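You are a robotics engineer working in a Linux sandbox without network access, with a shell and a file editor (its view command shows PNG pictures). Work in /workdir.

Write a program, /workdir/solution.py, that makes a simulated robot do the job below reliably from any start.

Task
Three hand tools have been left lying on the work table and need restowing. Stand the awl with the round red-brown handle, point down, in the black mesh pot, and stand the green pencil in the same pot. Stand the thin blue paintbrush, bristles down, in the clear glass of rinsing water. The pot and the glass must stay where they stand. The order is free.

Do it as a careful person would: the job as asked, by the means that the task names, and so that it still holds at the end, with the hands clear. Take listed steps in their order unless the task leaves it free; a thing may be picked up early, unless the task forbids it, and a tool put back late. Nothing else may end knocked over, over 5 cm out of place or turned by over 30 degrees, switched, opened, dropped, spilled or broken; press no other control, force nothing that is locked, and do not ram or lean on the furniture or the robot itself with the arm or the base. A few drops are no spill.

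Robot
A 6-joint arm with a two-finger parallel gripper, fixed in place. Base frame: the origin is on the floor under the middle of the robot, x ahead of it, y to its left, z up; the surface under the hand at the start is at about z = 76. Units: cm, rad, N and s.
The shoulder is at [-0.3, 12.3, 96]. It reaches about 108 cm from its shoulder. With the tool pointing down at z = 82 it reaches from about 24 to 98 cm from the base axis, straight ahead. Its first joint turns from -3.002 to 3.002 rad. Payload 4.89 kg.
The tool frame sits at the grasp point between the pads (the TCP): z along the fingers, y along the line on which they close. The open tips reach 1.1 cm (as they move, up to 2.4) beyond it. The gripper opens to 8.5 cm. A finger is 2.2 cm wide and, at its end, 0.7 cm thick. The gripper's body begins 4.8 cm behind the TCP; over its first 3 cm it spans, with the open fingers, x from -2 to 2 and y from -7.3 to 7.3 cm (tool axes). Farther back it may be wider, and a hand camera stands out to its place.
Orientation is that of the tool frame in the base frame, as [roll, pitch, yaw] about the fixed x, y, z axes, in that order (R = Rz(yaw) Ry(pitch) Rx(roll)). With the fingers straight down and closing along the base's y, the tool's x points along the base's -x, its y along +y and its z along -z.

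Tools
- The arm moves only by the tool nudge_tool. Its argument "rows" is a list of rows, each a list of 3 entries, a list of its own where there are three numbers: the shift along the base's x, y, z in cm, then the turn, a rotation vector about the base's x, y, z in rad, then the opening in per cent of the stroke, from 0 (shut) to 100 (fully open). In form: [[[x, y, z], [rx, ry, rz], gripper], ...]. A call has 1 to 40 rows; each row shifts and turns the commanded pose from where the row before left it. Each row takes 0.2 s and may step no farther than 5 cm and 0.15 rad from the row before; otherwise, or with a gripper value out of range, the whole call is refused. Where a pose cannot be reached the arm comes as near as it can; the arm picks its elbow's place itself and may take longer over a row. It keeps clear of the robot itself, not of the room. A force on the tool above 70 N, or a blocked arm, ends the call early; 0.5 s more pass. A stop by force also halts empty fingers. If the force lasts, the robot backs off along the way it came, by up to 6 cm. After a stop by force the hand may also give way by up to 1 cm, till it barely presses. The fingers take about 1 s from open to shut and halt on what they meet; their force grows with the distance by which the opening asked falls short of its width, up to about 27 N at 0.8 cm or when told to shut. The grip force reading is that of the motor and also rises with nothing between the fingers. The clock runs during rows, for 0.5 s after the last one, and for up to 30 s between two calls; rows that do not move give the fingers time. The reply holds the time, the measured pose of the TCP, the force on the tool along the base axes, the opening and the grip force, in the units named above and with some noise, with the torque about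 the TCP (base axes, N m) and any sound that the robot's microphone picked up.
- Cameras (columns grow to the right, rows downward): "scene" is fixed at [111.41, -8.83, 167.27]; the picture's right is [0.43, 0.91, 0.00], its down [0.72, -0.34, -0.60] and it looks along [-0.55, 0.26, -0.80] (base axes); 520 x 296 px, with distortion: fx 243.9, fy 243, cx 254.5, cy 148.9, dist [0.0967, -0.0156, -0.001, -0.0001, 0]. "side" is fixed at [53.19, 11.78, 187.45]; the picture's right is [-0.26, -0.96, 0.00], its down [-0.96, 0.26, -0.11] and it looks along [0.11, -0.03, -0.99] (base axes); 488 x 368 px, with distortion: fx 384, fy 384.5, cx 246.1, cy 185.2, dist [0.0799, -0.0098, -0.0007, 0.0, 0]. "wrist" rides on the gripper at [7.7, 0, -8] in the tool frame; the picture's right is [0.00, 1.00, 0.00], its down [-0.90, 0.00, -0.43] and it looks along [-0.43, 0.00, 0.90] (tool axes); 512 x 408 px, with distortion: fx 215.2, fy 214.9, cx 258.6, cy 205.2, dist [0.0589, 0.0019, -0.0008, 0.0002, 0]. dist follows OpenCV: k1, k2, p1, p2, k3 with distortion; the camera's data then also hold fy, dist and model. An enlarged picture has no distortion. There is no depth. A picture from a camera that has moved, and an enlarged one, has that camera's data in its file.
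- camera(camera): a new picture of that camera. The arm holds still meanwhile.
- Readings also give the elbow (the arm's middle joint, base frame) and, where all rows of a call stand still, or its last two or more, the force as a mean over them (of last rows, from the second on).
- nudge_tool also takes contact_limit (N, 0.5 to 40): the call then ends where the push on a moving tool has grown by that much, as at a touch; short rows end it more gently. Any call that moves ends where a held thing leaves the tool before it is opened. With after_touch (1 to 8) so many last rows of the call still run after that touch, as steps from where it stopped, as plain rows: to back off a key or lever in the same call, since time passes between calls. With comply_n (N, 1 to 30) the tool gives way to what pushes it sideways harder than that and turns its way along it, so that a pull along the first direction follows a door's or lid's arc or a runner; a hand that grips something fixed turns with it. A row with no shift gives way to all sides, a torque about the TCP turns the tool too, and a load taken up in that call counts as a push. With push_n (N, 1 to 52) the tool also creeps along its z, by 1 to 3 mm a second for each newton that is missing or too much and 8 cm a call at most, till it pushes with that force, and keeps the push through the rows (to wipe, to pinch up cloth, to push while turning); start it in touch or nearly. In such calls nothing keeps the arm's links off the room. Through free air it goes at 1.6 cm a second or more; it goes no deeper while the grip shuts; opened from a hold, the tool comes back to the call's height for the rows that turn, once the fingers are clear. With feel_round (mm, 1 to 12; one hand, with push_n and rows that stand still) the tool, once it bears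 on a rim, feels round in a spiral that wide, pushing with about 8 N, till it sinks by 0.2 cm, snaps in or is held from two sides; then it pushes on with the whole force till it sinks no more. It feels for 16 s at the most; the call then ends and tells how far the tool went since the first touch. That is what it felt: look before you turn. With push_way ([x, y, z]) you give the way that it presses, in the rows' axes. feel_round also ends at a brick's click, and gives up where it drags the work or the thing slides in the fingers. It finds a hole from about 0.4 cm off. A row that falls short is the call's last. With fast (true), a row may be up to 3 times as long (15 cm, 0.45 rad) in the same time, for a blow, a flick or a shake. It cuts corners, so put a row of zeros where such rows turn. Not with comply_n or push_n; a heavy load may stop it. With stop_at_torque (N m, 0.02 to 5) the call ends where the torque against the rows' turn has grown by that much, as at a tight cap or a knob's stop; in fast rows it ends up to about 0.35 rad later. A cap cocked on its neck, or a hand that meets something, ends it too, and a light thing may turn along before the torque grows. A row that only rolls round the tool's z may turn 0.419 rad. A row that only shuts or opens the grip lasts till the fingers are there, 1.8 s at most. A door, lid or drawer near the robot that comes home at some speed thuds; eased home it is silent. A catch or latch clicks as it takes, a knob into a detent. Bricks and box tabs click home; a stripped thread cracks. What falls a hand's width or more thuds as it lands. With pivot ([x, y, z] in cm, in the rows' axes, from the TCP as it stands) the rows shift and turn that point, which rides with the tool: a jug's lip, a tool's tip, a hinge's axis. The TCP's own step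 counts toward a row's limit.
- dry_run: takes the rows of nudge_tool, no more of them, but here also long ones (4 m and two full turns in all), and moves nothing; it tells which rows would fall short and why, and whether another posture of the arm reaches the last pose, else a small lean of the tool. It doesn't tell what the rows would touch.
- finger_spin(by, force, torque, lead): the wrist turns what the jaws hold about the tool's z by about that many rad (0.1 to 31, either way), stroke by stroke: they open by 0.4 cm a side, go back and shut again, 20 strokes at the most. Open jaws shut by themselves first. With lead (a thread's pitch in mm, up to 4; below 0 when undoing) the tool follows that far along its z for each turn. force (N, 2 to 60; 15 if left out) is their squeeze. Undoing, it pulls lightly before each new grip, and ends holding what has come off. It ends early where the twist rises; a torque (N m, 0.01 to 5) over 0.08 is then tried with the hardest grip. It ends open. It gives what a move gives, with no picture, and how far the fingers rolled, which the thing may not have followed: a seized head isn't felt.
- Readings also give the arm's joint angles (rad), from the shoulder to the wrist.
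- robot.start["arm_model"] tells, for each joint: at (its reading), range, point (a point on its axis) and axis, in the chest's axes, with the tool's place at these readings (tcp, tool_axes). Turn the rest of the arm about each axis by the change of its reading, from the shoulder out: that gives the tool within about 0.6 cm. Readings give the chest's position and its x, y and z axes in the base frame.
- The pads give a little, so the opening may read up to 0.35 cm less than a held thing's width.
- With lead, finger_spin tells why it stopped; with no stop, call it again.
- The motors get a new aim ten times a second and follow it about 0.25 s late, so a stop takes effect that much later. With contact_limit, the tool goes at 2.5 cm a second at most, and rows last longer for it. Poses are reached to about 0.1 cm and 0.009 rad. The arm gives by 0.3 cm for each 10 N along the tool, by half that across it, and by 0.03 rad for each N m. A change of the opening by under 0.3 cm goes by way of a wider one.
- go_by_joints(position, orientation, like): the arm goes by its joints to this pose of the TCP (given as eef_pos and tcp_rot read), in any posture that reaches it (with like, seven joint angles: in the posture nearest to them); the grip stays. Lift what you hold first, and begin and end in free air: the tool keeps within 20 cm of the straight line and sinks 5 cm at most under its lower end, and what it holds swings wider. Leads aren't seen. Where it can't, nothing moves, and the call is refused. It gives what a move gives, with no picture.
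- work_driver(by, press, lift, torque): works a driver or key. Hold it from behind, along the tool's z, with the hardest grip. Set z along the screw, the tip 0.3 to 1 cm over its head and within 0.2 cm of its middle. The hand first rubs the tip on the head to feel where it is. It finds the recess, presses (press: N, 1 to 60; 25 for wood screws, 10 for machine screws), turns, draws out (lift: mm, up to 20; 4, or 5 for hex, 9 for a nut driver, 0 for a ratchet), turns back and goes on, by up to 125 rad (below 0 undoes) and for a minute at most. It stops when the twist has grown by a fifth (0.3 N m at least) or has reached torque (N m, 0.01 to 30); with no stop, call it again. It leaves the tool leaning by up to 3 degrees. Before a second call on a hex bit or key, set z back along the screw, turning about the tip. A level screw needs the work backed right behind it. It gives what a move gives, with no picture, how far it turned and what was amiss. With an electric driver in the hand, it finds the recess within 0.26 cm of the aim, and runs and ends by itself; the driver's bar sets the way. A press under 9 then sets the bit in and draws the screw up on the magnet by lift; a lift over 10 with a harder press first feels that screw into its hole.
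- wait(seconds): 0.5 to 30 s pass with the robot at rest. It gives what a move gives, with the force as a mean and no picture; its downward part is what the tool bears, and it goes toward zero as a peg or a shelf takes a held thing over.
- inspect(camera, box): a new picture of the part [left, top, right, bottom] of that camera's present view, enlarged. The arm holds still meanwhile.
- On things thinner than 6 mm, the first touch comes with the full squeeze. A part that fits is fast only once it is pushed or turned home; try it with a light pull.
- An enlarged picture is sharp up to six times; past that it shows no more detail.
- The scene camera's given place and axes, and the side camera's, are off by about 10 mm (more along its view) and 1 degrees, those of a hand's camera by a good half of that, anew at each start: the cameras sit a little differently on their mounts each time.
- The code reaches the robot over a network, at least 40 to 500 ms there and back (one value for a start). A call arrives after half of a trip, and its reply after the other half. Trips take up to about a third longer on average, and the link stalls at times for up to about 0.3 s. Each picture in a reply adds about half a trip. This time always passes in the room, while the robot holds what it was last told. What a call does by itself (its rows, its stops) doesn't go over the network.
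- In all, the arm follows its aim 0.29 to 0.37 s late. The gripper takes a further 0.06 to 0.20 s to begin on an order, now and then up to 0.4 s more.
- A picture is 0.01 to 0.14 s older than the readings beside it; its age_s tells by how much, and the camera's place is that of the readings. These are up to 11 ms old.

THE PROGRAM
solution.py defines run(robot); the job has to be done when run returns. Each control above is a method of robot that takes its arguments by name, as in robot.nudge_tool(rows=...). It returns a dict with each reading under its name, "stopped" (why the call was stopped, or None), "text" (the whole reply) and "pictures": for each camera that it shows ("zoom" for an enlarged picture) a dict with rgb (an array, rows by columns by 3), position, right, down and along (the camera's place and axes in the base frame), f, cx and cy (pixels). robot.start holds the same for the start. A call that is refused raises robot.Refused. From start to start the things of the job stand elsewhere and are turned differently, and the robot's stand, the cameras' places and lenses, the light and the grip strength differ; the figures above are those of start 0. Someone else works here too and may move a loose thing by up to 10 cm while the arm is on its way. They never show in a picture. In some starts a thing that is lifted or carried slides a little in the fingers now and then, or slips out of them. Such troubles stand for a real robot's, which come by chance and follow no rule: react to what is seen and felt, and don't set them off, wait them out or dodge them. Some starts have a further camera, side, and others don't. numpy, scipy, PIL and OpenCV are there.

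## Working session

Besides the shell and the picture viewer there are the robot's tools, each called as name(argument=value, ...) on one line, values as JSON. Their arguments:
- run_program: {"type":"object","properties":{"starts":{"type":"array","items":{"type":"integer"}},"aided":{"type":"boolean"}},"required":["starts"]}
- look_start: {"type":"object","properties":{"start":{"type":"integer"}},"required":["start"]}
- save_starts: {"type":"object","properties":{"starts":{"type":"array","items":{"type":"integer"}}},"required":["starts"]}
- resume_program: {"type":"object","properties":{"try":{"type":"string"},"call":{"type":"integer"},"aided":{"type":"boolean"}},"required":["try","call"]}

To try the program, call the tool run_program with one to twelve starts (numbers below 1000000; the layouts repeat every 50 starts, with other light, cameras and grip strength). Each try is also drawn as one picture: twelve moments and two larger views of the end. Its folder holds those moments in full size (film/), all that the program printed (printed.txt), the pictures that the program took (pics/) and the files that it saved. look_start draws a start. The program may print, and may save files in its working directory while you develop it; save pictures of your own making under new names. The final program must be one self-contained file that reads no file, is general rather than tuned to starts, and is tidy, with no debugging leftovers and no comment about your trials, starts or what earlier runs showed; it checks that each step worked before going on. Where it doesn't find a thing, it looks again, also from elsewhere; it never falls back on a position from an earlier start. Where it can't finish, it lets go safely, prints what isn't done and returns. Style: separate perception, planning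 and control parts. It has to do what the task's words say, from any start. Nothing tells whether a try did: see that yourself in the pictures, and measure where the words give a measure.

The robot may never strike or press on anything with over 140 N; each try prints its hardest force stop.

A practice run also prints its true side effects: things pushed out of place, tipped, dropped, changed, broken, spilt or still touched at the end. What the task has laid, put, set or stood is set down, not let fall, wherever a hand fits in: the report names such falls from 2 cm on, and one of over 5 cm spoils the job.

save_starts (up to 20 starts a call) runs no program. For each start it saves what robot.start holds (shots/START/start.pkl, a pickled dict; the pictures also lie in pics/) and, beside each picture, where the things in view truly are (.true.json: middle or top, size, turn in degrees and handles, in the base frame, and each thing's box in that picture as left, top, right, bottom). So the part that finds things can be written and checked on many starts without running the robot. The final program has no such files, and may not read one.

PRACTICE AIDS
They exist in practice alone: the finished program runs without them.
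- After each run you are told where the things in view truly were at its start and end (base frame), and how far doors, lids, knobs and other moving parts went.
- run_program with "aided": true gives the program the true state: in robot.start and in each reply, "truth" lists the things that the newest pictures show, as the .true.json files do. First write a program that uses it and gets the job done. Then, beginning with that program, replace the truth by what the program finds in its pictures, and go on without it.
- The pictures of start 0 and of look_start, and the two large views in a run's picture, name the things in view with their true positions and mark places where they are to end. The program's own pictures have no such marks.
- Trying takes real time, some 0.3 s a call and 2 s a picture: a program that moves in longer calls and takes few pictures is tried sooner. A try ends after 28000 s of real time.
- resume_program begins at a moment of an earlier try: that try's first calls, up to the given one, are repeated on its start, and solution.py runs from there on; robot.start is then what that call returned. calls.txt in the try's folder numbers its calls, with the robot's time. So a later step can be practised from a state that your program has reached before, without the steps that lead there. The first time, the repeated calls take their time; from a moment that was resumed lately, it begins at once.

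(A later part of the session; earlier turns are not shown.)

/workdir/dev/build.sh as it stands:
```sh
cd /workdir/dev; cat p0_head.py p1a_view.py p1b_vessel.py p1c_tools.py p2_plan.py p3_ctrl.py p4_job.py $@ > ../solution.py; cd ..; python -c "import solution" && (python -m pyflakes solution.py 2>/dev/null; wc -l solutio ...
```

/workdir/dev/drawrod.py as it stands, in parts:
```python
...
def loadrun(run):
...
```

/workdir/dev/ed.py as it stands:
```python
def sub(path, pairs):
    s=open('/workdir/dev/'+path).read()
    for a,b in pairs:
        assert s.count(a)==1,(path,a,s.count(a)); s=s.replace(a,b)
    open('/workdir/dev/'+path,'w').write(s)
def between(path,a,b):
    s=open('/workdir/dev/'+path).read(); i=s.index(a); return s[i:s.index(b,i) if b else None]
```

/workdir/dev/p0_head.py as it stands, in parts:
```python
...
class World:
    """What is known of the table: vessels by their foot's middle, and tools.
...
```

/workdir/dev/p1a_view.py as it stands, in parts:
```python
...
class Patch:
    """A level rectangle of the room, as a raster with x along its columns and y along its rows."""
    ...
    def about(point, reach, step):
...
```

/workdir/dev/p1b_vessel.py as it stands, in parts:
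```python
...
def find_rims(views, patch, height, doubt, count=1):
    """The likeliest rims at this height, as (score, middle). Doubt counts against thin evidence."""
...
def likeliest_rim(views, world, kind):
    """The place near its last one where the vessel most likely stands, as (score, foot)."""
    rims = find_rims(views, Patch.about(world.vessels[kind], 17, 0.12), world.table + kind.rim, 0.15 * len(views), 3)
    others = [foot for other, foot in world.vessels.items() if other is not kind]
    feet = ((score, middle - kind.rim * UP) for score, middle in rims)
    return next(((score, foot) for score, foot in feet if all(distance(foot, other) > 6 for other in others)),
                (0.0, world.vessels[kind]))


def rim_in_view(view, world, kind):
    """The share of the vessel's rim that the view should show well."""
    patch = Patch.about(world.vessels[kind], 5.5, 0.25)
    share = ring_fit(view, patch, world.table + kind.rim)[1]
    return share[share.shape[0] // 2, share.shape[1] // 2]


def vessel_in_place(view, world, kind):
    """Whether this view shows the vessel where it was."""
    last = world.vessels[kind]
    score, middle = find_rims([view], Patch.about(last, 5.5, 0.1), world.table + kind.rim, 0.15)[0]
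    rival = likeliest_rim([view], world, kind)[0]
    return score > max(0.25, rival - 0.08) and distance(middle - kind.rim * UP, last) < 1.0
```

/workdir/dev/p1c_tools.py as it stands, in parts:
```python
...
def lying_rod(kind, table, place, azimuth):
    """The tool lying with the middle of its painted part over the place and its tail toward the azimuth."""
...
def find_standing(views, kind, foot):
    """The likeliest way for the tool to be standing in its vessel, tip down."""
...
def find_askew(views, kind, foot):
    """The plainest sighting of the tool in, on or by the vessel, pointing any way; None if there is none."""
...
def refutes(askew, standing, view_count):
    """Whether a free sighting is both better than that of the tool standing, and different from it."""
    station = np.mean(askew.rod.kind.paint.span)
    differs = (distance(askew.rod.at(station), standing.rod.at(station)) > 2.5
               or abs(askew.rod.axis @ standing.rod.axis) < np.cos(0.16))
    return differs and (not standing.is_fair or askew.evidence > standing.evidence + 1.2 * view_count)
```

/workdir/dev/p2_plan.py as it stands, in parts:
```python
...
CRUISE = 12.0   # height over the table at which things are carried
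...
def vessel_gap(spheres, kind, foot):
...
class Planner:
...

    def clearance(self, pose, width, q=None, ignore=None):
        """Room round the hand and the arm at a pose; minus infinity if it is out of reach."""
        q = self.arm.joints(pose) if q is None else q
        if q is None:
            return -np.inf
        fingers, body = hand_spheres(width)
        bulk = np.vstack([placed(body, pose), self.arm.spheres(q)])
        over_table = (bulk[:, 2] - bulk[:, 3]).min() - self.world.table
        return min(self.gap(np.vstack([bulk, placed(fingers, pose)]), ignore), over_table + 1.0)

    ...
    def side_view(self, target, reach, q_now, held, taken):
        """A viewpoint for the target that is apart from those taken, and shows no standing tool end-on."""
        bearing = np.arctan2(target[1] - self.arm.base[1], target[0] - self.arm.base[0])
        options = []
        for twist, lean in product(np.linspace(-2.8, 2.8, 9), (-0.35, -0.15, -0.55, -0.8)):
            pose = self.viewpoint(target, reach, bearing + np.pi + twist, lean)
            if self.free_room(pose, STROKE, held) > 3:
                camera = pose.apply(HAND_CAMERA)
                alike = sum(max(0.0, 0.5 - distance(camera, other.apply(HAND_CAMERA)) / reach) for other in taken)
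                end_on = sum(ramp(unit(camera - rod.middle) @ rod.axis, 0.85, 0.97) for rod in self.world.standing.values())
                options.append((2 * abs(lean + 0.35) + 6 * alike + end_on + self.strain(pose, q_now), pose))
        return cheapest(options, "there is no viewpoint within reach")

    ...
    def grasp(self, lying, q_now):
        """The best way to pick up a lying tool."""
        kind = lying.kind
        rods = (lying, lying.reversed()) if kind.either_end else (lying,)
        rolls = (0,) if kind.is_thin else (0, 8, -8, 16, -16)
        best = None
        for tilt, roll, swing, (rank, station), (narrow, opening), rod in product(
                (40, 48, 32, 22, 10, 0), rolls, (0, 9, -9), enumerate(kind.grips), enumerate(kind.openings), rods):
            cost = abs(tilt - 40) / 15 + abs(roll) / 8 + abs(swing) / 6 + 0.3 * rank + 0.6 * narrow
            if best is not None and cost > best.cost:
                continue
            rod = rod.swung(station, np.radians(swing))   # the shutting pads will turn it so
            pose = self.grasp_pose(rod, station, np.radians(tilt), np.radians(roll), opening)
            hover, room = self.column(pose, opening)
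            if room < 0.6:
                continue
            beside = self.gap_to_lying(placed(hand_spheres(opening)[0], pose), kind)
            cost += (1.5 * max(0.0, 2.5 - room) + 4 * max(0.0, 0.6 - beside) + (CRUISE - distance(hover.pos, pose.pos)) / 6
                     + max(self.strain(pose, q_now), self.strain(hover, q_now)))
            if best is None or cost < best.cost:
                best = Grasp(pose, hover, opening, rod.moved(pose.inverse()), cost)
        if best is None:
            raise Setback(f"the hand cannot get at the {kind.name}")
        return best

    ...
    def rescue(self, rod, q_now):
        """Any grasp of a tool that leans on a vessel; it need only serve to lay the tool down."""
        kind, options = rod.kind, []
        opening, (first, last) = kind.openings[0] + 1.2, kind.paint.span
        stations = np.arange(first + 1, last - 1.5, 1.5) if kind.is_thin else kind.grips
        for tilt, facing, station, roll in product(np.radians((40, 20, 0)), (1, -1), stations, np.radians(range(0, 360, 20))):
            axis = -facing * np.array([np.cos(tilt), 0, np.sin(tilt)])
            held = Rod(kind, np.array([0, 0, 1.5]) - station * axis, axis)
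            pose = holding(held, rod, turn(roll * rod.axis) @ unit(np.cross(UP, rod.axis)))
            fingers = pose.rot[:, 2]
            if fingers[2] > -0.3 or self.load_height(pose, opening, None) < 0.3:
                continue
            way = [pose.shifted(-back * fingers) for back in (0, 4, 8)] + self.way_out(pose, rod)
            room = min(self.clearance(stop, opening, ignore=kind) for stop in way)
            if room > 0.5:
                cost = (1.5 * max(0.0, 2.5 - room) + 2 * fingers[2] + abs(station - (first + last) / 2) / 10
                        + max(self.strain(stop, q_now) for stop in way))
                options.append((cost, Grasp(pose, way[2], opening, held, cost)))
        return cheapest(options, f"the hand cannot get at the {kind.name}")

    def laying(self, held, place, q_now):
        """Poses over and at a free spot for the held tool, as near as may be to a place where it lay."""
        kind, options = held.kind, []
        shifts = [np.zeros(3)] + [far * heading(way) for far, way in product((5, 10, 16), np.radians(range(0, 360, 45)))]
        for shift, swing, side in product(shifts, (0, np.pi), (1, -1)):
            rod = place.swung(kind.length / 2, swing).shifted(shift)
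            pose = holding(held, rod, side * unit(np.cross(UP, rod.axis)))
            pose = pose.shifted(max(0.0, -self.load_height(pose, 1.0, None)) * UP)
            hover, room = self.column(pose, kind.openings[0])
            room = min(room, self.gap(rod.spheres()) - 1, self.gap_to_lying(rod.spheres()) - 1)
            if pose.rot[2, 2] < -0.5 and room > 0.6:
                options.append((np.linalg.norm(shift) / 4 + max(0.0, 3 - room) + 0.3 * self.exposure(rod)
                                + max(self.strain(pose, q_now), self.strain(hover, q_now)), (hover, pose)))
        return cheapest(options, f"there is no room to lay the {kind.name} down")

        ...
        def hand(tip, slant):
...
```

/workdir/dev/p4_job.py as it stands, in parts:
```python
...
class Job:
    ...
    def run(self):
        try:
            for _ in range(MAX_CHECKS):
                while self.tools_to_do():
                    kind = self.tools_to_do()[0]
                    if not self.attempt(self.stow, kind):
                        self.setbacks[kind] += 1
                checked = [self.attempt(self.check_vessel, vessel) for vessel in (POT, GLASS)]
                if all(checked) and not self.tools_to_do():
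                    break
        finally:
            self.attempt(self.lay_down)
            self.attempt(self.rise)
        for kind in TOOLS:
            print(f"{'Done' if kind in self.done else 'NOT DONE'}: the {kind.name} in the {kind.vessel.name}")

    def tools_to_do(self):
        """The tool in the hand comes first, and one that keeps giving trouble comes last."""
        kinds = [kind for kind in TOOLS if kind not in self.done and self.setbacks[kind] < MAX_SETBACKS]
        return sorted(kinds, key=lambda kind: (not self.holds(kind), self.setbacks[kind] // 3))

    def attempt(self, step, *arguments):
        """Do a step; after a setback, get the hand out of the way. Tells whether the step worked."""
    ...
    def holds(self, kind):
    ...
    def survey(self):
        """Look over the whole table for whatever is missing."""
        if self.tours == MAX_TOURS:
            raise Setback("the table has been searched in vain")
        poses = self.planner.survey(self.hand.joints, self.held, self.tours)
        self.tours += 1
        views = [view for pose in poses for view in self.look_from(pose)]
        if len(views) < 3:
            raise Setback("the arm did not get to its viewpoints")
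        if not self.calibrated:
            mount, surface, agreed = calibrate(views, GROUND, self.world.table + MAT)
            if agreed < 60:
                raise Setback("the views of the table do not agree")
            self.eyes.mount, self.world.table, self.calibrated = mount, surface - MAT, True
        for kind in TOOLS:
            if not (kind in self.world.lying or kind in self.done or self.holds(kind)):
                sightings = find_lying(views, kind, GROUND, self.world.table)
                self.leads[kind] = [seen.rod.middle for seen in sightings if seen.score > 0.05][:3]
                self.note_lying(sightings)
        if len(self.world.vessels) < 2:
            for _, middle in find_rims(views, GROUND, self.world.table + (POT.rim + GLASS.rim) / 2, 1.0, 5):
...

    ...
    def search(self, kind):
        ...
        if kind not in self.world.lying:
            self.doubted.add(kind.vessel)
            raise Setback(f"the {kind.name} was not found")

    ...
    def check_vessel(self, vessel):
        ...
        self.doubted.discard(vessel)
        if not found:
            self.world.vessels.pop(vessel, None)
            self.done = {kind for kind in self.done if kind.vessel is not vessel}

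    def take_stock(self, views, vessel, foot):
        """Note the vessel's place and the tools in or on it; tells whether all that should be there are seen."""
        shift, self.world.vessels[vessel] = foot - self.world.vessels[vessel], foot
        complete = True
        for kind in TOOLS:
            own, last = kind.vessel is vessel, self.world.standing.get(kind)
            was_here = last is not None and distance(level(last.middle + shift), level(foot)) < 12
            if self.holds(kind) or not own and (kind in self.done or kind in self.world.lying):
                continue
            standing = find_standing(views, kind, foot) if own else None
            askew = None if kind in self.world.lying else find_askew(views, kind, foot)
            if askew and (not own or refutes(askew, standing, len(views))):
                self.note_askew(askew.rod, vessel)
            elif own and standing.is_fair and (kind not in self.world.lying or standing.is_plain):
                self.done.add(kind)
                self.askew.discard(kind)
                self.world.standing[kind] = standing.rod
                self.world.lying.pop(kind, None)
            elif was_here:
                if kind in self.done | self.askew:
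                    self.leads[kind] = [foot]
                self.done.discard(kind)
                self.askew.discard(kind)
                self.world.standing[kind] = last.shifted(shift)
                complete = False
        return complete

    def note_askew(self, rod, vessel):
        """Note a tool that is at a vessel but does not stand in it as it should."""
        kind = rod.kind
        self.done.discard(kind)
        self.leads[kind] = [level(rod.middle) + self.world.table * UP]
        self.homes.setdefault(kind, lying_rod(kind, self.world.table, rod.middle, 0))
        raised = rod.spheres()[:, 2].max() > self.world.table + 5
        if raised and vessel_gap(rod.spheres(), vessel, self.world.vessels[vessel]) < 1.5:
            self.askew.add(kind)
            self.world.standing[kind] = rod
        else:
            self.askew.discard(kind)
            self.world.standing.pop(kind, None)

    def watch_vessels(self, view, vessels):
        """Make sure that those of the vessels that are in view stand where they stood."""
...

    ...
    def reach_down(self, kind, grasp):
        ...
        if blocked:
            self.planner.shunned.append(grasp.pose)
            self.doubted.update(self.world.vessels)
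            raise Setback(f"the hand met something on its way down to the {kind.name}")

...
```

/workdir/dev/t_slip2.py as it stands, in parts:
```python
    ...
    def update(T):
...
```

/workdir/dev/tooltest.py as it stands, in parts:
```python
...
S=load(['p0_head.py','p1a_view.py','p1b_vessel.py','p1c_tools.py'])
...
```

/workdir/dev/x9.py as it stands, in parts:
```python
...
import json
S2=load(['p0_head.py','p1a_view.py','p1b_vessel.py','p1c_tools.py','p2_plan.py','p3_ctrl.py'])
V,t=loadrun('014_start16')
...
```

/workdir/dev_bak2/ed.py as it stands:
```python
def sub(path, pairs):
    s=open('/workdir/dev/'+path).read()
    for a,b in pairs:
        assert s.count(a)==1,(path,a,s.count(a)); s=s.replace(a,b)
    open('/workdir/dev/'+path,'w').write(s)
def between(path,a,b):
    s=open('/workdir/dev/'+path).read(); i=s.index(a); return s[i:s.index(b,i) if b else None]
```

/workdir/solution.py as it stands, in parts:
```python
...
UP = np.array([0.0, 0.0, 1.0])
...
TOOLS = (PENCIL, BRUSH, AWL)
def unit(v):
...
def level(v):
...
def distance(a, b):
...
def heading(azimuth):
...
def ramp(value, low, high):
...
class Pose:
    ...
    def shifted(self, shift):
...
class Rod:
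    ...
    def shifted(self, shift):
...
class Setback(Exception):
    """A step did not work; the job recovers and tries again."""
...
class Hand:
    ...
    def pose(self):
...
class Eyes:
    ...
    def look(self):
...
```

```bash
cd /workdir/dev; cat > x10.py <<'E'
from drawrod import *
N={'pencil':S.PENCIL,'art brush':S.BRUSH,'awl':S.AWL}
import collections; rows=collections.defaultdict(list)
for run in sorted(os.path.basename(p) for g in sys.argv[1:] for p in glob.glob(f'/workdir/runs/{g}')):
  V,t=loadrun(run)
  for i in range(len(V)-3):
    if all(v.tag.endswith('check_vessel') for v in V[i:i+3]) and 'zoom' in V[i+3].tag:
        vs=V[i:i+3]; T={}
        for v in vs: T.update(v.truth)
        aim=V[i+3].camera
        name=min((n for n in ('tool pot','rinsing glass') if n in T),key=lambda n:np.linalg.norm(np.cross(np.array(T[n]['centre'])-aim.pos,aim.rot[:,2])))
        foot=np.array(T[name]['centre'][:2]+[t])
        for n,k in N.items():
            if (k.vessel is S.POT)!=(name=='tool pot'): continue
            c=np.array(T[n]['centre']) if n in T else np.zeros(3); d=np.linalg.norm((c-foot)[:2])
            if c[2]>92: continue
            state='absent' if d>22 else 'lying' if c[2]<78 else 'standing' if abs(c[2]-(86.1 if k is S.BRUSH else 83.5))<0.4 else 'wedged'
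            a=S.find_standing(vs,k,foot); b=S.find_askew(vs,k,foot)
            rows[n,state].append((a.score,a.colour,b.score if b else -1,(b.evidence-a.evidence) if b else -9,bool(b and S.refutes(b,a,3))))
for key,r in sorted(rows.items()):
    r=np.array(r,float); print(key,len(r),'S',r[:,0].min().round(2),r[:,0].max().round(2),'col',r[:,1].min().round(2),r[:,1].max().round(2),'P',r[:,2].min().round(2),r[:,2].max().round(2),'dEv',r[:,3].min().round(1),r[:,3].max().round(1),'refuted',int(r[:,4].sum()))
E
(python x10.py '015_*' > o0.txt &  python x10.py '017_*' '018_*' > o1.txt; wait); cat o0.txt; echo; cat o1.txt
```

```text
('art brush', 'lying') 3 S -0.22 -0.13 col 0.0 0.0 P -1.0 0.48 dEv -9.0 50.1 refuted 2
('art brush', 'standing') 9 S 0.11 0.52 col 0.18 1.03 P -1.0 0.52 dEv -9.0 2.1 refuted 0
('awl', 'absent') 11 S -0.13 -0.07 col 0.0 0.05 P -1.0 -1.0 dEv -9.0 -9.0 refuted 0
('awl', 'lying') 6 S -0.13 -0.05 col 0.0 0.04 P -1.0 0.39 dEv -9.0 24.8 refuted 3
('awl', 'standing') 10 S 0.16 0.31 col 0.57 0.79 P -1.0 0.31 dEv -9.0 4.0 refuted 0
('pencil', 'absent') 3 S -0.26 -0.26 col 0.0 0.0 P -1.0 -1.0 dEv -9.0 -9.0 refuted 0
('pencil', 'lying') 6 S -0.26 -0.19 col 0.0 0.0 P 0.24 0.58 dEv 25.2 46.6 refuted 6
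('pencil', 'standing') 18 S 0.38 0.56 col 0.77 0.98 P 0.38 0.56 dEv -0.1 0.5 refuted 0

('art brush', 'standing') 16 S 0.1 0.47 col 0.0 0.98 P -1.0 0.47 dEv -9.0 1.9 refuted 0
('art brush', 'wedged') 2 S 0.2 0.21 col 0.47 0.53 P 0.4 0.41 dEv 13.3 15.1 refuted 2
('awl', 'absent') 11 S -0.12 -0.08 col 0.0 0.06 P -1.0 -1.0 dEv -9.0 -9.0 refuted 0
('awl', 'lying') 1 S -0.06 -0.06 col 0.05 0.05 P 0.23 0.23 dEv 15.5 15.5 refuted 1
('awl', 'standing') 12 S 0.25 0.32 col 0.67 0.8 P 0.28 0.33 dEv -2.1 2.1 refuted 0
('pencil', 'lying') 3 S -0.23 -0.21 col 0.0 0.0 P 0.42 0.52 dEv 35.0 41.4 refuted 3
('pencil', 'standing') 24 S 0.16 0.57 col 0.69 0.99 P -1.0 0.56 dEv -9.0 1.8 refuted 0
('pencil', 'wedged') 1 S 0.1 0.1 col 0.33 0.33 P 0.54 0.54 dEv 24.5 24.5 refuted 1
```

```bash
cd /workdir; grep -E "find_standing.*paintbrush" runs/01[578]_*/trace.txt | awk '{for(i=1;i<=NF;i++) if($i=="score"){split($(i+1),a,"/"); if(a[1]>0 && a[2]<0.5) print}}' | cut -c1-170; grep -B12 -E "find_standing.*paintbrush score 0.1./0.0" runs/01[78]_*/trace.txt | grep PICT | cut -c1-100
```

```text
runs/015_start52/trace.txt:[ 739.1]     find_standing ev 18.2 paintbrush score 0.25/0.49 mid [75.2 -1.7 86.1] axis [0.16 0.59 0.79] cpu 0.80
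runs/017_start59/trace.txt:[ 224.6]     find_standing ev 14.9 paintbrush score 0.20/0.46 mid [78.  -7.1 86.1] axis [0.09 0.67 0.74] cpu 0.84
```

```bash
cd /workdir/dev; sed -e "s/if (k.vessel is S.POT)!=(name=='tool pot'): continue/if k is not S.BRUSH or name=='tool pot': continue/" -e "s/b=S.find_askew(vs,k,foot)/b=None; print(run,i,state,round(a.score,2),round(a.colour,2),(a.rod.middle-c).round(1)) if a.colour<0.4 and state=='standing' else 0/" x10.py > x11.py; python x11.py '015_*' '017_*' '018_*' | head -5
```

```text
015_start50 84 standing 0.11 0.18 [-5.   4.1  0.1]
018_start56 63 standing 0.1 0.0 [-0.4  0.3  0. ]
('art brush', 'lying') 3 S -0.22 -0.13 col 0.0 0.0 P -1.0 -1.0 dEv -9.0 -9.0 refuted 0
('art brush', 'standing') 25 S 0.1 0.52 col 0.0 1.03 P -1.0 -1.0 dEv -9.0 -9.0 refuted 0
('art brush', 'wedged') 2 S 0.2 0.21 col 0.47 0.53 P -1.0 -1.0 dEv -9.0 -9.0 refuted 0
```

```bash
cd /workdir/dev; cat > e6.py <<'E'
from ed import *
sub('p1c_tools.py',[
("    return differs and (not standing.is_fair or askew.evidence > standing.evidence + 1.2 * view_count)","    return differs and askew.evidence > standing.evidence + 1.2 * view_count"),
])
sub('p2_plan.py',[
("    def clearance(self, pose",'''    def leans(self, rod):
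        """Whether a tool is up off the table and against a vessel."""
        spheres = rod.spheres()
        return (spheres[:, 2].max() > self.world.table + 5
                and any(vessel_gap(spheres, kind, foot) < 1.5 for kind, foot in self.world.vessels.items()))

    def clearance(self, pose'''),
])
sub('p4_job.py',[
(between('p4_job.py',"    def take_stock","    def watch_vessels"),
'''    def take_stock(self, views, vessel, foot):
        """Note the vessel's place and the tools at it; tells whether all of them are as they should be."""
        shift, self.world.vessels[vessel] = foot - self.world.vessels[vessel], foot
        for kind, rod in self.world.standing.items():
            if vessel_gap(rod.spheres(), vessel, foot - shift) < 1.5:
                self.world.standing[kind] = rod.shifted(shift)
        elsewhere = {kind for kind in (*self.done, *self.world.lying) if kind.vessel is not vessel}
        return all([self.account_for(kind, views, vessel) for kind in TOOLS
                    if kind not in elsewhere and not self.holds(kind)])

    def account_for(self, kind, views, vessel):
        """Note whether the tool stands in the vessel, leans on it or lies by it; False asks for a second look."""
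        foot, seen_lying = self.world.vessels[vessel], kind in self.world.lying
        askew = None if seen_lying else find_askew(views, kind, foot)
        leans = askew is not None and self.planner.leans(askew.rod)
        if kind.vessel is vessel:
            seen = find_standing(views, kind, foot)
            if (seen.is_plain if seen_lying else seen.is_fair) and not (leans and refutes(askew, seen, len(views))):
                self.note_standing(seen.rod, self.done)
                return True
        if leans:
            self.note_standing(askew.rod, self.askew)
            self.homes.setdefault(kind, lying_rod(kind, self.world.table, foot, 0))
            return False
        last = self.world.standing.get(kind)
        missed = last is not None and vessel_gap(last.spheres(), vessel, foot) < 1.5
        if missed and (kind in self.done or kind in self.askew):
            self.done.discard(kind)
            self.askew.discard(kind)
            self.leads[kind] = [foot]
        if askew is not None and kind not in self.askew:
            self.leads[kind] = [level(askew.rod.middle) + self.world.table * UP]
        return not missed

    def note_standing(self, rod, group):
        """Note a tool at a vessel as done or as askew."""
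        self.done.discard(rod.kind)
        self.askew.discard(rod.kind)
        group.add(rod.kind)
        self.world.standing[rod.kind] = rod
        self.world.lying.pop(rod.kind, None)

'''),
("""            self.attempt(self.lay_down)
""","""            any(self.attempt(self.lay_down) for _ in range(3))
"""),
("""        if not found:
            self.world.vessels.pop(vessel, None)
""","""        if not found:
            self.world.vessels.pop(vessel, None)
            self.askew.clear()
"""),
])
sub('p4_job.py',[("""            any(self.attempt(self.lay_down) for _ in range(3))
            self.attempt(self.rise)
""","""            self.let_go()
"""),
("    def tools_to_do(self):",'''    def let_go(self):
        """End with the hand empty and clear of everything."""
        for _ in range(3):
            if self.attempt(self.lay_down):
                break
        self.attempt(self.rise)

    def tools_to_do(self):'''),
])
E
python e6.py; cd ..; sh dev/build.sh; awk 'length>120{print FILENAME":"FNR": "length}' solution.py; sed -n '/^class Job/,/def holds/p' solution.py
```

```text
1676 solution.py
solution.py:985: 124
solution.py:1021: 123
solution.py:1057: 126
solution.py:1075: 121
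class Job:
    def __init__(self, robot):
        self.robot, self.world = robot, World()
        self.hand = Hand(robot)
        self.eyes = Eyes(robot, self.hand)
        self.planner = Planner(Kinematics(robot.start), self.world)
        self.tours = 0
        self.calibrated = False
        self.done = set()                           # tools that were seen standing in their vessels
        self.askew = set()                          # tools that lean on a vessel in some other way
        self.homes = {}                             # where each tool was first seen lying
        self.leads = {kind: [] for kind in TOOLS}   # places at which to look for a tool that is not in sight
        self.doubted = set()                        # vessels that need a new look
        self.setbacks = dict.fromkeys(TOOLS, 0)
        self.held = None                            # the tool in the hand, in the tool frame
        self.slot = None                            # its way into its vessel

    def run(self):
        try:
            for _ in range(MAX_CHECKS):
                while self.tools_to_do():
                    kind = self.tools_to_do()[0]
                    if not self.attempt(self.stow, kind):
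                        self.setbacks[kind] += 1
                checked = [self.attempt(self.check_vessel, vessel) for vessel in (POT, GLASS)]
                if all(checked) and not self.tools_to_do():
                    break
        finally:
            self.let_go()
        for kind in TOOLS:
            print(f"{'Done' if kind in self.done else 'NOT DONE'}: the {kind.name} in the {kind.vessel.name}")

    def let_go(self):
        """End with the hand empty and clear of everything."""
        for _ in range(3):
            if self.attempt(self.lay_down):
                break
        self.attempt(self.rise)

    def tools_to_do(self):
        """The tool in the hand comes first, and one that keeps giving trouble comes last."""
        kinds = [kind for kind in TOOLS if kind not in self.done and self.setbacks[kind] < MAX_SETBACKS]
        return sorted(kinds, key=lambda kind: (not self.holds(kind), self.setbacks[kind] // 3))

    def attempt(self, step, *arguments):
        """Do a step; after a setback, get the hand out of the way. Tells whether the step worked."""
        try:
            step(*arguments)
            return True
        except (Setback, self.robot.Refused) as trouble:
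            print(f"Setback: {trouble}")
        if step != self.recover:
            self.attempt(self.recover)
        return False

    def stow(self, kind):
        if not self.holds(kind) or self.slot is None:
            self.lay_down()
        for vessel in (POT, GLASS):
            if vessel in self.doubted:
                self.check_vessel(vessel)
        if len(self.world.vessels) < 2 and (kind.vessel not in self.world.vessels or self.tours < 2):
            self.survey()
        if kind.vessel not in self.world.vessels:
            raise Setback(f"the {kind.vessel.name} was not found")
        if kind in self.done:
            return
        if self.held is None:
            if kind in self.askew:
                self.rescue(kind)
            if kind not in self.world.lying:
                self.search(kind)
            self.pick_up(kind)
        self.stand_up()
        self.check_vessel(kind.vessel)
        if kind not in self.done:
            raise Setback(f"the {kind.name} is not seen standing in the {kind.vessel.name}")

    # ---- moving

    def holds(self, kind):
```

```bash
cd /workdir/dev; cat > e7.py <<'E'
from ed import *
sub('p4_job.py',[
(between('p4_job.py',"        last = self.world.standing.get(kind)\n        missed","    def note_standing"),
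'''        last = self.world.standing.get(kind)
        missed = last is not None and vessel_gap(last.spheres(), vessel, foot) < 1.5
        if askew is not None:
            self.leads[kind] = [level(askew.rod.middle) + self.world.table * UP]
            self.world.standing.pop(kind, None)
        elif missed and kind in self.done | self.askew:
            self.leads[kind] = [foot]
        if missed or askew is not None:
            self.done.discard(kind)
            self.askew.discard(kind)
        return not missed

'''),
("""            self.doubted.add(kind.vessel)
            raise Setback(f"the {kind.name} was not found")""","""            self.doubted.update(self.world.vessels)
            raise Setback(f"the {kind.name} was not found")"""),
("if not (kind in self.world.lying or kind in self.done or self.holds(kind)):","if not (kind in self.world.lying or kind in self.done | self.askew or self.holds(kind)):"),
])
sub('p2_plan.py',[
("""                end_on = sum(ramp(unit(camera - rod.middle) @ rod.axis, 0.85, 0.97) for rod in self.world.standing.values())
""","""                end_on = sum(ramp(abs(unit(camera - rod.middle) @ rod.axis), 0.85, 0.97)
                             for rod in self.world.standing.values())
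"""),
("""            cost += (1.5 * max(0.0, 2.5 - room) + 4 * max(0.0, 0.6 - beside) + (CRUISE - distance(hover.pos, pose.pos)) / 6
""","""            too_low = CRUISE - distance(hover.pos, pose.pos)
            cost += (1.5 * max(0.0, 2.5 - room) + 4 * max(0.0, 0.6 - beside) + too_low / 6
"""),
("""        for tilt, facing, station, roll in product(np.radians((40, 20, 0)), (1, -1), stations, np.radians(range(0, 360, 20))):
""","""        for tilt, facing, station, roll in product(
                np.radians((40, 20, 0)), (1, -1), stations, np.radians(range(0, 360, 20))):
"""),
("""        shifts = [np.zeros(3)] + [far * heading(way) for far, way in product((5, 10, 16), np.radians(range(0, 360, 45)))]
""","""        shifts = [np.zeros(3)] + [far * heading(way * np.pi / 4) for far, way in product((5, 10, 16), range(8))]
"""),
])
E
python e7.py; cd ..; sh dev/build.sh; awk 'length>120{print FILENAME":"FNR": "length}' solution.py; sh dev/build.sh t_log.py; cd dev; (python plantest.py 1 > o0.txt & python plantest.py 2 > o1.txt; wait); cat o0.txt o1.txt
```

```text
1681 solution.py
1731 solution.py
8 pen c0.4 t40 h12 c0.8 r0 s10 e5>0>0>0 z0 | pai c0.7 t40 h12 c1.1 r0 s10 e0>0>0>0 z0 | awl !!the hand cannot get at the awl [array([45., 34., 76.]), array([64., -2., 76.])] tilt 40 [ 8.4 -0.   9.8]
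4.115065097808838
4.210475921630859
```

run_program(starts=[100,102,104,105,107,109,110,112,113,115], aided=true)

```text
start 100: the program ran to its end; ended at 333 s after 172 calls; force stops 0; side effects: none; picture: runs/019_start100/film.png
truly, at the start (base frame, cm): awl middle [87.3, 28.0, 77.1], turned -60.0 degrees; tool pot middle [42.6, 33.4, 80.9], turned 168.0 degrees; art brush middle [66.2, 12.3, 76.5], turned 151.0 degrees; rinsing glass middle [84.3, -8.2, 80.6], turned 176.0 degrees; pencil middle [58.5, -3.1, 76.4], turned -68.0 degrees
truly, at the end (base frame, cm): awl middle [42.3, 34.4, 83.4], turned -51.0 degrees; tool pot middle [42.5, 33.4, 80.9], turned 168.0 degrees; art brush middle [86.4, -11.3, 86.1], turned 125.0 degrees; rinsing glass middle [84.3, -8.2, 80.6], turned 176.0 degrees; pencil middle [42.9, 31.9, 83.6], turned -73.0 degrees; curved needle middle [77.6, 14.1, 76.3], turned 129.0 degrees; red thread tail middle [83.4, 16.8, 76.3]; curved needle middle [83.4, 17.3, 76.3], turned 51.0 degrees; red thread middle [82.6, 18.9, 76.3]; yellow thread middle [79.2, 22.2, 76.3]; yellow thread tail middle [82.3, 22.0, 76.2]

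start 102: the program ran to its end; ended at 291 s after 166 calls; force stops 0; side effects: none; picture: runs/019_start102/film.png
truly, at the start (base frame, cm): awl middle [83.8, 24.5, 77.1], turned -60.0 degrees; tool pot middle [38.5, 18.4, 80.9], turned -86.0 degrees; art brush middle [53.5, -1.3, 76.5], turned -49.0 degrees; rinsing glass middle [74.2, -5.2, 80.6], turned -109.0 degrees; pencil middle [62.6, 5.3, 76.4], turned -173.0 degrees; yellow thread middle [75.7, 18.7, 76.3]; yellow thread tail middle [78.8, 18.4, 76.2]; red thread middle [79.1, 15.4, 76.3]
truly, at the end (base frame, cm): awl middle [38.8, 19.2, 83.3], turned -116.0 degrees; tool pot middle [38.4, 18.3, 80.9], turned -86.0 degrees; art brush middle [75.5, -1.7, 86.1], turned -107.0 degrees; rinsing glass middle [74.2, -5.2, 80.6], turned -109.0 degrees; pencil middle [37.7, 20.1, 83.7], turned 76.0 degrees; curved needle middle [74.1, 10.5, 76.3], turned 129.0 degrees; red thread tail middle [79.9, 13.2, 76.3]; curved needle middle [79.9, 13.7, 76.3], turned 51.0 degrees; red thread middle [79.1, 15.4, 76.3]; yellow thread middle [75.7, 18.7, 76.3]; yellow thread tail middle [78.8, 18.4, 76.2]
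Setback: a move did not arrive (stopped in row 37: the held thing left the tool; the commanded pose is now the measured one)
The pencil has left the fingers

start 104: the program ran to its end; ended at 383 s after 214 calls; force stops 0; side effects: none; picture: runs/019_start104/film.png
truly, at the start (base frame, cm): awl middle [90.9, 24.5, 77.1], turned -60.0 degrees; tool pot middle [40.9, 31.4, 80.9], turned 37.0 degrees; art brush middle [61.9, -7.3, 76.5], turned 105.0 degrees; rinsing glass middle [90.7, -24.0, 80.6], turned 104.0 degrees; pencil middle [51.8, 7.5, 76.4], turned -173.0 degrees
truly, at the end (base frame, cm): awl middle [40.9, 32.4, 83.4], turned -61.0 degrees; tool pot middle [40.9, 31.3, 80.9], turned 36.0 degrees; art brush middle [91.6, -20.4, 86.1], turned -107.0 degrees; rinsing glass middle [90.7, -24.0, 80.6], turned 104.0 degrees; pencil middle [39.5, 32.1, 83.5], turned -50.0 degrees; red thread tail middle [86.9, 13.2, 76.3]
Setback: a move did not arrive (stopped in row 8: the held thing left the tool; the commanded pose is now the measured one)
The pencil has left the fingers
Setback: the paintbrush is not between the fingers

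start 105: the program ran to its end; ended at 456 s after 260 calls; force stops 0; side effects: none; picture: runs/019_start105/film.png
truly, at the start (base frame, cm): awl middle [87.3, 21.0, 77.1], turned -60.0 degrees; tool pot middle [61.5, 3.7, 80.9], turned -51.0 degrees; art brush middle [55.6, -6.8, 76.5], turned -20.0 degrees; rinsing glass middle [84.2, -13.5, 80.6], turned -46.0 degrees; pencil middle [63.7, 12.8, 76.4], turned 132.0 degrees
truly, at the end (base frame, cm): awl middle [61.7, 4.6, 83.4], turned -109.0 degrees; tool pot middle [61.5, 3.6, 80.9], turned -51.0 degrees; art brush middle [85.4, -17.1, 86.1], turned 107.0 degrees; rinsing glass middle [84.2, -13.5, 80.6], turned -46.0 degrees; pencil middle [60.6, 5.4, 83.7], turned 83.0 degrees; red thread tail middle [83.4, 9.7, 76.3]; red thread middle [82.6, 11.9, 76.3]; yellow thread middle [79.2, 15.1, 76.3]; craft mat middle [97.1, 19.1, 76.1], turned -45.0 degrees; stitched sample middle [110.2, 4.5, 76.5], turned -118.0 degrees; steel pick middle [89.8, 22.7, 76.4], turned -73.0 degrees
Setback: the pencil is not between the fingers
Setback: a move did not arrive (stopped in row 11: the held thing left the tool; the commanded pose is now the measured one)
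The pencil has left the fingers
Setback: the paintbrush is no longer held
The paintbrush has left the fingers

start 107: the program ran to its end; ended at 332 s after 198 calls; force stops 0; side effects: none; picture: runs/019_start107/film.png
truly, at the start (base frame, cm): awl middle [83.8, 31.6, 77.1], turned -60.0 degrees; tool pot middle [32.5, 37.2, 80.9], turned 118.0 degrees; art brush middle [70.9, 0.5, 76.5], turned -20.0 degrees; rinsing glass middle [93.1, -15.8, 80.6], turned -135.0 degrees; pencil middle [47.9, 8.9, 76.4], turned -98.0 degrees; blank board middle [42.0, 59.1, 76.1], turned 47.0 degrees; blank board middle [35.3, 66.5, 76.1], turned 42.0 degrees
truly, at the end (base frame, cm): awl middle [32.3, 38.1, 83.4], turned -65.0 degrees; tool pot middle [32.5, 37.2, 80.9], turned 118.0 degrees; art brush middle [94.9, -12.6, 86.2], turned -123.0 degrees; rinsing glass middle [93.1, -15.8, 80.6], turned -135.0 degrees; pencil middle [30.9, 37.9, 83.6], turned -55.0 degrees; red thread tail middle [79.9, 20.3, 76.3]
Setback: the pencil is no longer held
The pencil has left the fingers

start 109: the program ran to its end; ended at 302 s after 173 calls; force stops 0; side effects: none; picture: runs/019_start109/film.png
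truly, at the start (base frame, cm): awl middle [90.9, 24.5, 77.1], turned -60.0 degrees; tool pot middle [50.5, 23.3, 80.9], turned 56.0 degrees; art brush middle [69.2, 7.2, 76.5], turned -26.0 degrees; rinsing glass middle [76.9, -11.5, 80.6], turned 155.0 degrees; pencil middle [46.4, 13.2, 76.4], turned -58.0 degrees; blank board middle [49.1, 52.0, 76.1], turned 47.0 degrees
truly, at the end (base frame, cm): awl middle [51.0, 24.3, 83.4], turned -84.0 degrees; tool pot middle [50.6, 23.2, 80.9], turned 56.0 degrees; art brush middle [77.7, -7.8, 86.1], turned -103.0 degrees; rinsing glass middle [76.9, -11.5, 80.6], turned 155.0 degrees; pencil middle [49.4, 24.6, 83.6], turned 104.0 degrees

start 110: the program ran to its end; ended at 320 s after 172 calls; force stops 0; side effects: none; picture: runs/019_start110/film.png
truly, at the start (base frame, cm): awl middle [90.9, 24.5, 77.1], turned -60.0 degrees; tool pot middle [37.8, 35.8, 80.9], turned -55.0 degrees; art brush middle [54.5, 20.0, 76.5], turned 116.0 degrees; rinsing glass middle [98.1, -19.1, 80.6], turned 21.0 degrees; pencil middle [49.7, 4.6, 76.4], turned 148.0 degrees; blank board middle [49.1, 52.0, 76.1], turned 47.0 degrees; blank board middle [42.4, 59.4, 76.1], turned 42.0 degrees
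truly, at the end (base frame, cm): awl middle [36.9, 36.2, 83.4], turned -45.0 degrees; tool pot middle [37.8, 35.7, 80.9], turned -55.0 degrees; art brush middle [99.2, -15.5, 86.1], turned -106.0 degrees; rinsing glass middle [98.1, -19.1, 80.6], turned 21.0 degrees; pencil middle [37.8, 37.7, 83.7], turned -50.0 degrees; red thread tail middle [86.9, 13.2, 76.3]; red thread middle [86.2, 15.4, 76.3]; stitched sample middle [113.7, 8.0, 76.5], turned -118.0 degrees; yellow thread middle [82.8, 18.7, 76.3]

start 112: the program ran to its end; ended at 378 s after 191 calls; force stops 0; side effects: none; picture: runs/019_start112/film.png
truly, at the start (base frame, cm): awl middle [83.8, 24.5, 77.1], turned -60.0 degrees; tool pot middle [44.2, 28.7, 80.9], turned 126.0 degrees; art brush middle [61.9, -4.6, 76.5], turned 167.0 degrees; rinsing glass middle [80.5, -23.4, 80.6], turned -6.0 degrees; pencil middle [46.0, 9.4, 76.4], turned 28.0 degrees
truly, at the end (base frame, cm): awl middle [43.0, 28.7, 83.4], turned -39.0 degrees; tool pot middle [44.2, 28.6, 80.9], turned 126.0 degrees; art brush middle [80.4, -19.6, 86.1], turned -89.0 degrees; rinsing glass middle [80.5, -23.4, 80.6], turned -6.0 degrees; pencil middle [43.5, 30.2, 83.6], turned 133.0 degrees
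Setback: the paintbrush is not between the fingers

start 113: the program ran to its end; ended at 531 s after 285 calls; force stops 0; side effects: none; picture: runs/019_start113/film.png
truly, at the start (base frame, cm): awl middle [83.8, 24.5, 77.1], turned -60.0 degrees; tool pot middle [40.1, 6.5, 80.9], turned 48.0 degrees; art brush middle [66.2, 9.2, 76.5], turned 149.0 degrees; rinsing glass middle [83.5, -18.7, 80.6], turned -139.0 degrees; pencil middle [58.3, -2.5, 76.4], turned 101.0 degrees
truly, at the end (base frame, cm): awl middle [40.6, 7.3, 83.4], turned -93.0 degrees; tool pot middle [40.0, 6.3, 80.9], turned 47.0 degrees; art brush middle [84.5, -15.1, 86.1], turned -109.0 degrees; rinsing glass middle [83.5, -18.7, 80.6], turned -139.0 degrees; pencil middle [39.2, 7.8, 83.5], turned -82.0 degrees
Setback: a move did not arrive (stopped in row 32: the held thing left the tool; the commanded pose is now the measured one)
The pencil has left the fingers
Setback: a move did not arrive (stopped in row 2: the held thing left the tool; the commanded pose is now the measured one)
The paintbrush has left the fingers
Setback: a move did not arrive (stopped in row 5: the held thing left the tool; the commanded pose is now the measured one)
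The paintbrush has left the fingers
Setback: a move did not arrive (stopped in row 8: the held thing left the tool; the commanded pose is now the measured one)
The paintbrush has left the fingers

start 115: the program ran to its end; ended at 624 s after 313 calls; force stops 0; side effects: none; picture: runs/019_start115/film.png
truly, at the start (base frame, cm): awl middle [83.8, 31.6, 77.1], turned -60.0 degrees; tool pot middle [54.5, 2.8, 80.9], turned 147.0 degrees; art brush middle [55.5, 26.3, 76.5], turned 122.0 degrees; rinsing glass middle [76.9, -19.4, 80.6], turned -109.0 degrees; pencil middle [60.9, -1.2, 76.4], turned -140.0 degrees
truly, at the end (base frame, cm): awl middle [55.5, 3.2, 83.4], turned -135.0 degrees; tool pot middle [54.5, 2.8, 80.9], turned 146.0 degrees; art brush middle [80.2, -17.8, 86.1], turned -154.0 degrees; rinsing glass middle [76.9, -19.4, 80.6], turned -109.0 degrees; pencil middle [54.8, 4.5, 83.6], turned -125.0 degrees
Setback: a move did not arrive (stopped in row 5: the held thing left the tool; the commanded pose is now the measured one)
The paintbrush has left the fingers
Setback: the paintbrush is no longer held
The paintbrush has left the fingers
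Setback: a move did not arrive (stopped in row 10: the held thing left the tool; the commanded pose is now the measured one)
The paintbrush has left the fingers
Setback: the glass is not seen where it stood
Setback: the glass is not seen where it stood
Setback: the glass is not seen where it stood
Setback: the glass is not seen where it stood
```

```bash
cd /workdir; grep -B5 "not seen where" runs/019_start115/trace.txt | grep -v "TRUTH\|fit_held" | sed 's/ cpu .*//' | cut -c1-170 | head -24; for s in 104 105 112; do grep -B40 -A22 "not between" runs/019_start$s/trace.txt | grep -E "find_lying|not between" | tail -3 | cut -c1-130; done; P=$(grep -B7 "not seen where" runs/019_start115/trace.txt | grep PICTURE | awk '{print $(NF-2)}' | tr '\n' ',' | sed 's/,$//'); echo $P; python dev/showi.py dev/m1.png 4 0.7 019_start115:$P
```

```text
[ 436.8]     rim_in_view 1.0
[ 436.8]     find_rims [(0.44, [76.78, -19.3, 85.14])]
[ 436.8]     find_rims [(0.53, [60.29, -2.9, 85.14]), (0.44, [76.77, -19.3, 85.14]), (0.43, [59.9, -14.28, 85.14])]
[ 436.8] >>> Setback: the glass is not seen where it stood
--
[ 461.8]     rim_in_view 1.0
[ 461.8]     find_rims [(0.45, [76.77, -19.29, 85.14])]
[ 461.8]     find_rims [(0.55, [60.33, -2.98, 85.14]), (0.47, [59.84, -14.4, 85.14]), (0.43, [76.79, -19.3, 85.14])]
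[ 461.8] >>> Setback: the glass is not seen where it stood
--
[ 488.0]     rim_in_view 1.0
[ 488.0]     find_rims [(0.44, [76.77, -19.33, 85.14])]
[ 488.0]     find_rims [(0.54, [60.31, -3.04, 85.14]), (0.43, [76.76, -19.34, 85.14]), (0.43, [60.34, -14.81, 85.14])]
[ 488.0] >>> Setback: the glass is not seen where it stood
--
[ 513.0]     rim_in_view 1.0
[ 513.0]     find_rims [(0.44, [76.78, -19.34, 85.14])]
[ 513.0]     find_rims [(0.54, [60.43, -3.03, 85.14]), (0.42, [60.53, -14.87, 85.14]), (0.42, [76.78, -19.35, 85.14])]
[ 513.0] >>> Setback: the glass is not seen where it stood
[ 199.7] >>> Setback: the paintbrush is not between the fingers
[ 219.0]     find_lying ['paintbrush score 0.52/0.91 mid [ 68.1 -11.   76.5] axis [ 0.1  -0.99  0.  ]', 'paintbrush score 0.49/0.9
[ 227.5]     find_lying ['paintbrush score 0.44/1.00 mid [ 68.2 -11.1  76.5] axis [ 0.12 -0.99  0.  ]', 'paintbrush score 0.40/0.6
[  93.0] >>> Setback: the pencil is not between the fingers
[ 110.3]     find_lying ['pencil score 0.45/0.53 mid [56.6 16.6 76.4] axis [ 0.68 -0.73  0.  ]', 'pencil score 0.38/0.50 mid [57.4
[ 121.1]     find_lying ['pencil score 0.52/1.03 mid [56.7 16.4 76.4] axis [-0.68  0.73  0.  ]', 'pencil score 0.46/0.91 mid [57.6
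[ 171.1] >>> Setback: the paintbrush is not between the fingers
[ 192.6]     find_lying ['paintbrush score 0.56/1.03 mid [70.9 -4.5 76.5] axis [ 0.96 -0.27  0.  ]', 'paintbrush score 0.50/0.94 m
[ 200.6]     find_lying ['paintbrush score 0.48/1.03 mid [70.8 -4.5 76.5] axis [ 0.96 -0.28  0.  ]', 'paintbrush score 0.43/0.73 m
49,54,59,64
```

View /workdir/dev/m1.png

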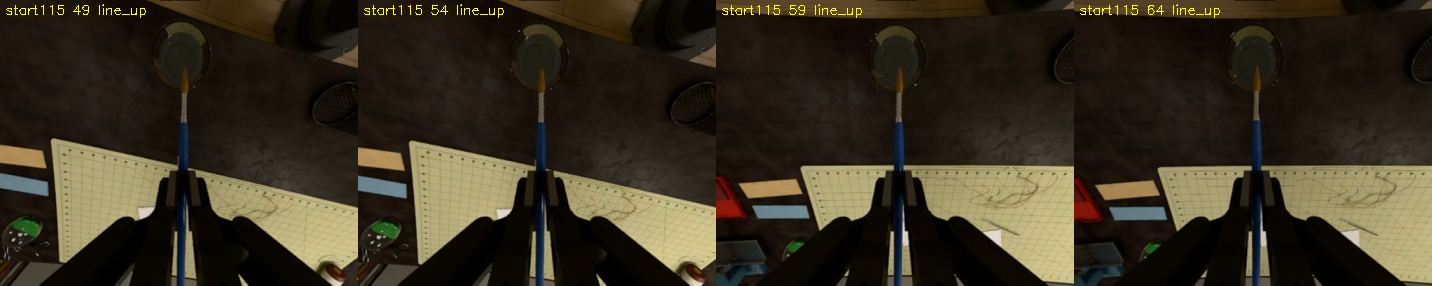

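```bash
cd /workdir/dev; cat > e8.py <<'E'
from ed import *
sub('p1b_vessel.py',[
(between('p1b_vessel.py',"    rims = find_rims(views, Patch.about(world.vessels[kind], 17","def rim_in_view"),
'''    last, others = world.vessels[kind], [foot for other, foot in world.vessels.items() if other is not kind]
    for score, middle in find_rims(views, Patch.about(last, 17, 0.12), world.table + kind.rim, 0.15 * len(views), 6):
        foot = middle - kind.rim * UP
        if distance(foot, last) < 12.5 and all(distance(foot, other) > 7 for other in others):
            return score, foot
    return 0.0, last


'''),
("score > max(0.25, rival - 0.08) and","score > np.clip(rival - 0.08, 0.25, 0.38) and"),
])
E
python e8.py; cat > x12.py <<'E'
from drawrod import *
import collections; rs=np.random.RandomState(0); res=collections.defaultdict(list)
for run in sorted(os.path.basename(p) for g in sys.argv[1:] for p in glob.glob(f'/workdir/runs/{g}')):
  V,t=loadrun(run); T={}
  for v in V[:14]: T.update(v.truth)
  for i,v in enumerate(V):
    T.update(v.truth); tag=v.tag.split()[-1]
    if tag not in ('line_up','stand_up','hover_over'): continue
    for name,k in (('tool pot',S.POT),('rinsing glass',S.GLASS)):
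        W=S.World(table=t); W.vessels={S.POT:np.array(T['tool pot']['centre'][:2]+[t]),S.GLASS:np.array(T['rinsing glass']['centre'][:2]+[t])}
        if tag!='hover_over' and np.linalg.norm((W.vessels[k]-v.hand.pos)[:2])>15: continue
        if S.rim_in_view(v,W,k)<=0.6: continue
        sc=S.find_rims([v],S.Patch.about(W.vessels[k],5.5,0.1),t+k.rim,0.15)[0][0]
        ok=S.vessel_in_place(v,W,k); true=W.vessels[k]; bad=0
        for _ in range(2):
            W.vessels[k]=true+rs.uniform(1.6,10)*S.heading(rs.uniform(0,7))
            bad+=S.rim_in_view(v,W,k)>0.6 and S.vessel_in_place(v,W,k)
        res[tag,name].append((ok,bad,sc))
        if not ok or bad: print(run,i,tag,name,ok,bad,round(sc,2))
for k,r in sorted(res.items()): r=np.array(r,float); print(k,len(r),'accepted',r[:,0].sum(),'fooled',r[:,1].sum(),'score',np.percentile(r[:,2],(0,10,50)).round(2))
E
(python x12.py '019_*' > o0.txt &  python x12.py '014_*' '015_*' '017_*' '018_*' > o1.txt; wait); cat o0.txt; echo; cat o1.txt
```

```text
('hover_over', 'rinsing glass') 4 accepted 4.0 fooled 0.0 score [0.43 0.45 0.5 ]
('hover_over', 'tool pot') 9 accepted 9.0 fooled 0.0 score [0.56 0.57 0.64]
('line_up', 'rinsing glass') 14 accepted 14.0 fooled 0.0 score [0.42 0.44 0.49]
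('line_up', 'tool pot') 19 accepted 19.0 fooled 0.0 score [0.48 0.52 0.58]
('stand_up', 'rinsing glass') 10 accepted 10.0 fooled 0.0 score [0.37 0.41 0.49]
('stand_up', 'tool pot') 19 accepted 19.0 fooled 0.0 score [0.5  0.53 0.55]

('hover_over', 'rinsing glass') 8 accepted 8.0 fooled 0.0 score [0.46 0.47 0.52]
('hover_over', 'tool pot') 22 accepted 22.0 fooled 0.0 score [0.54 0.56 0.63]
('line_up', 'rinsing glass') 26 accepted 26.0 fooled 0.0 score [0.39 0.43 0.53]
('line_up', 'tool pot') 46 accepted 46.0 fooled 0.0 score [0.48 0.51 0.58]
('stand_up', 'rinsing glass') 16 accepted 16.0 fooled 0.0 score [0.38 0.43 0.49]
('stand_up', 'tool pot') 27 accepted 27.0 fooled 0.0 score [0.42 0.49 0.54]
```

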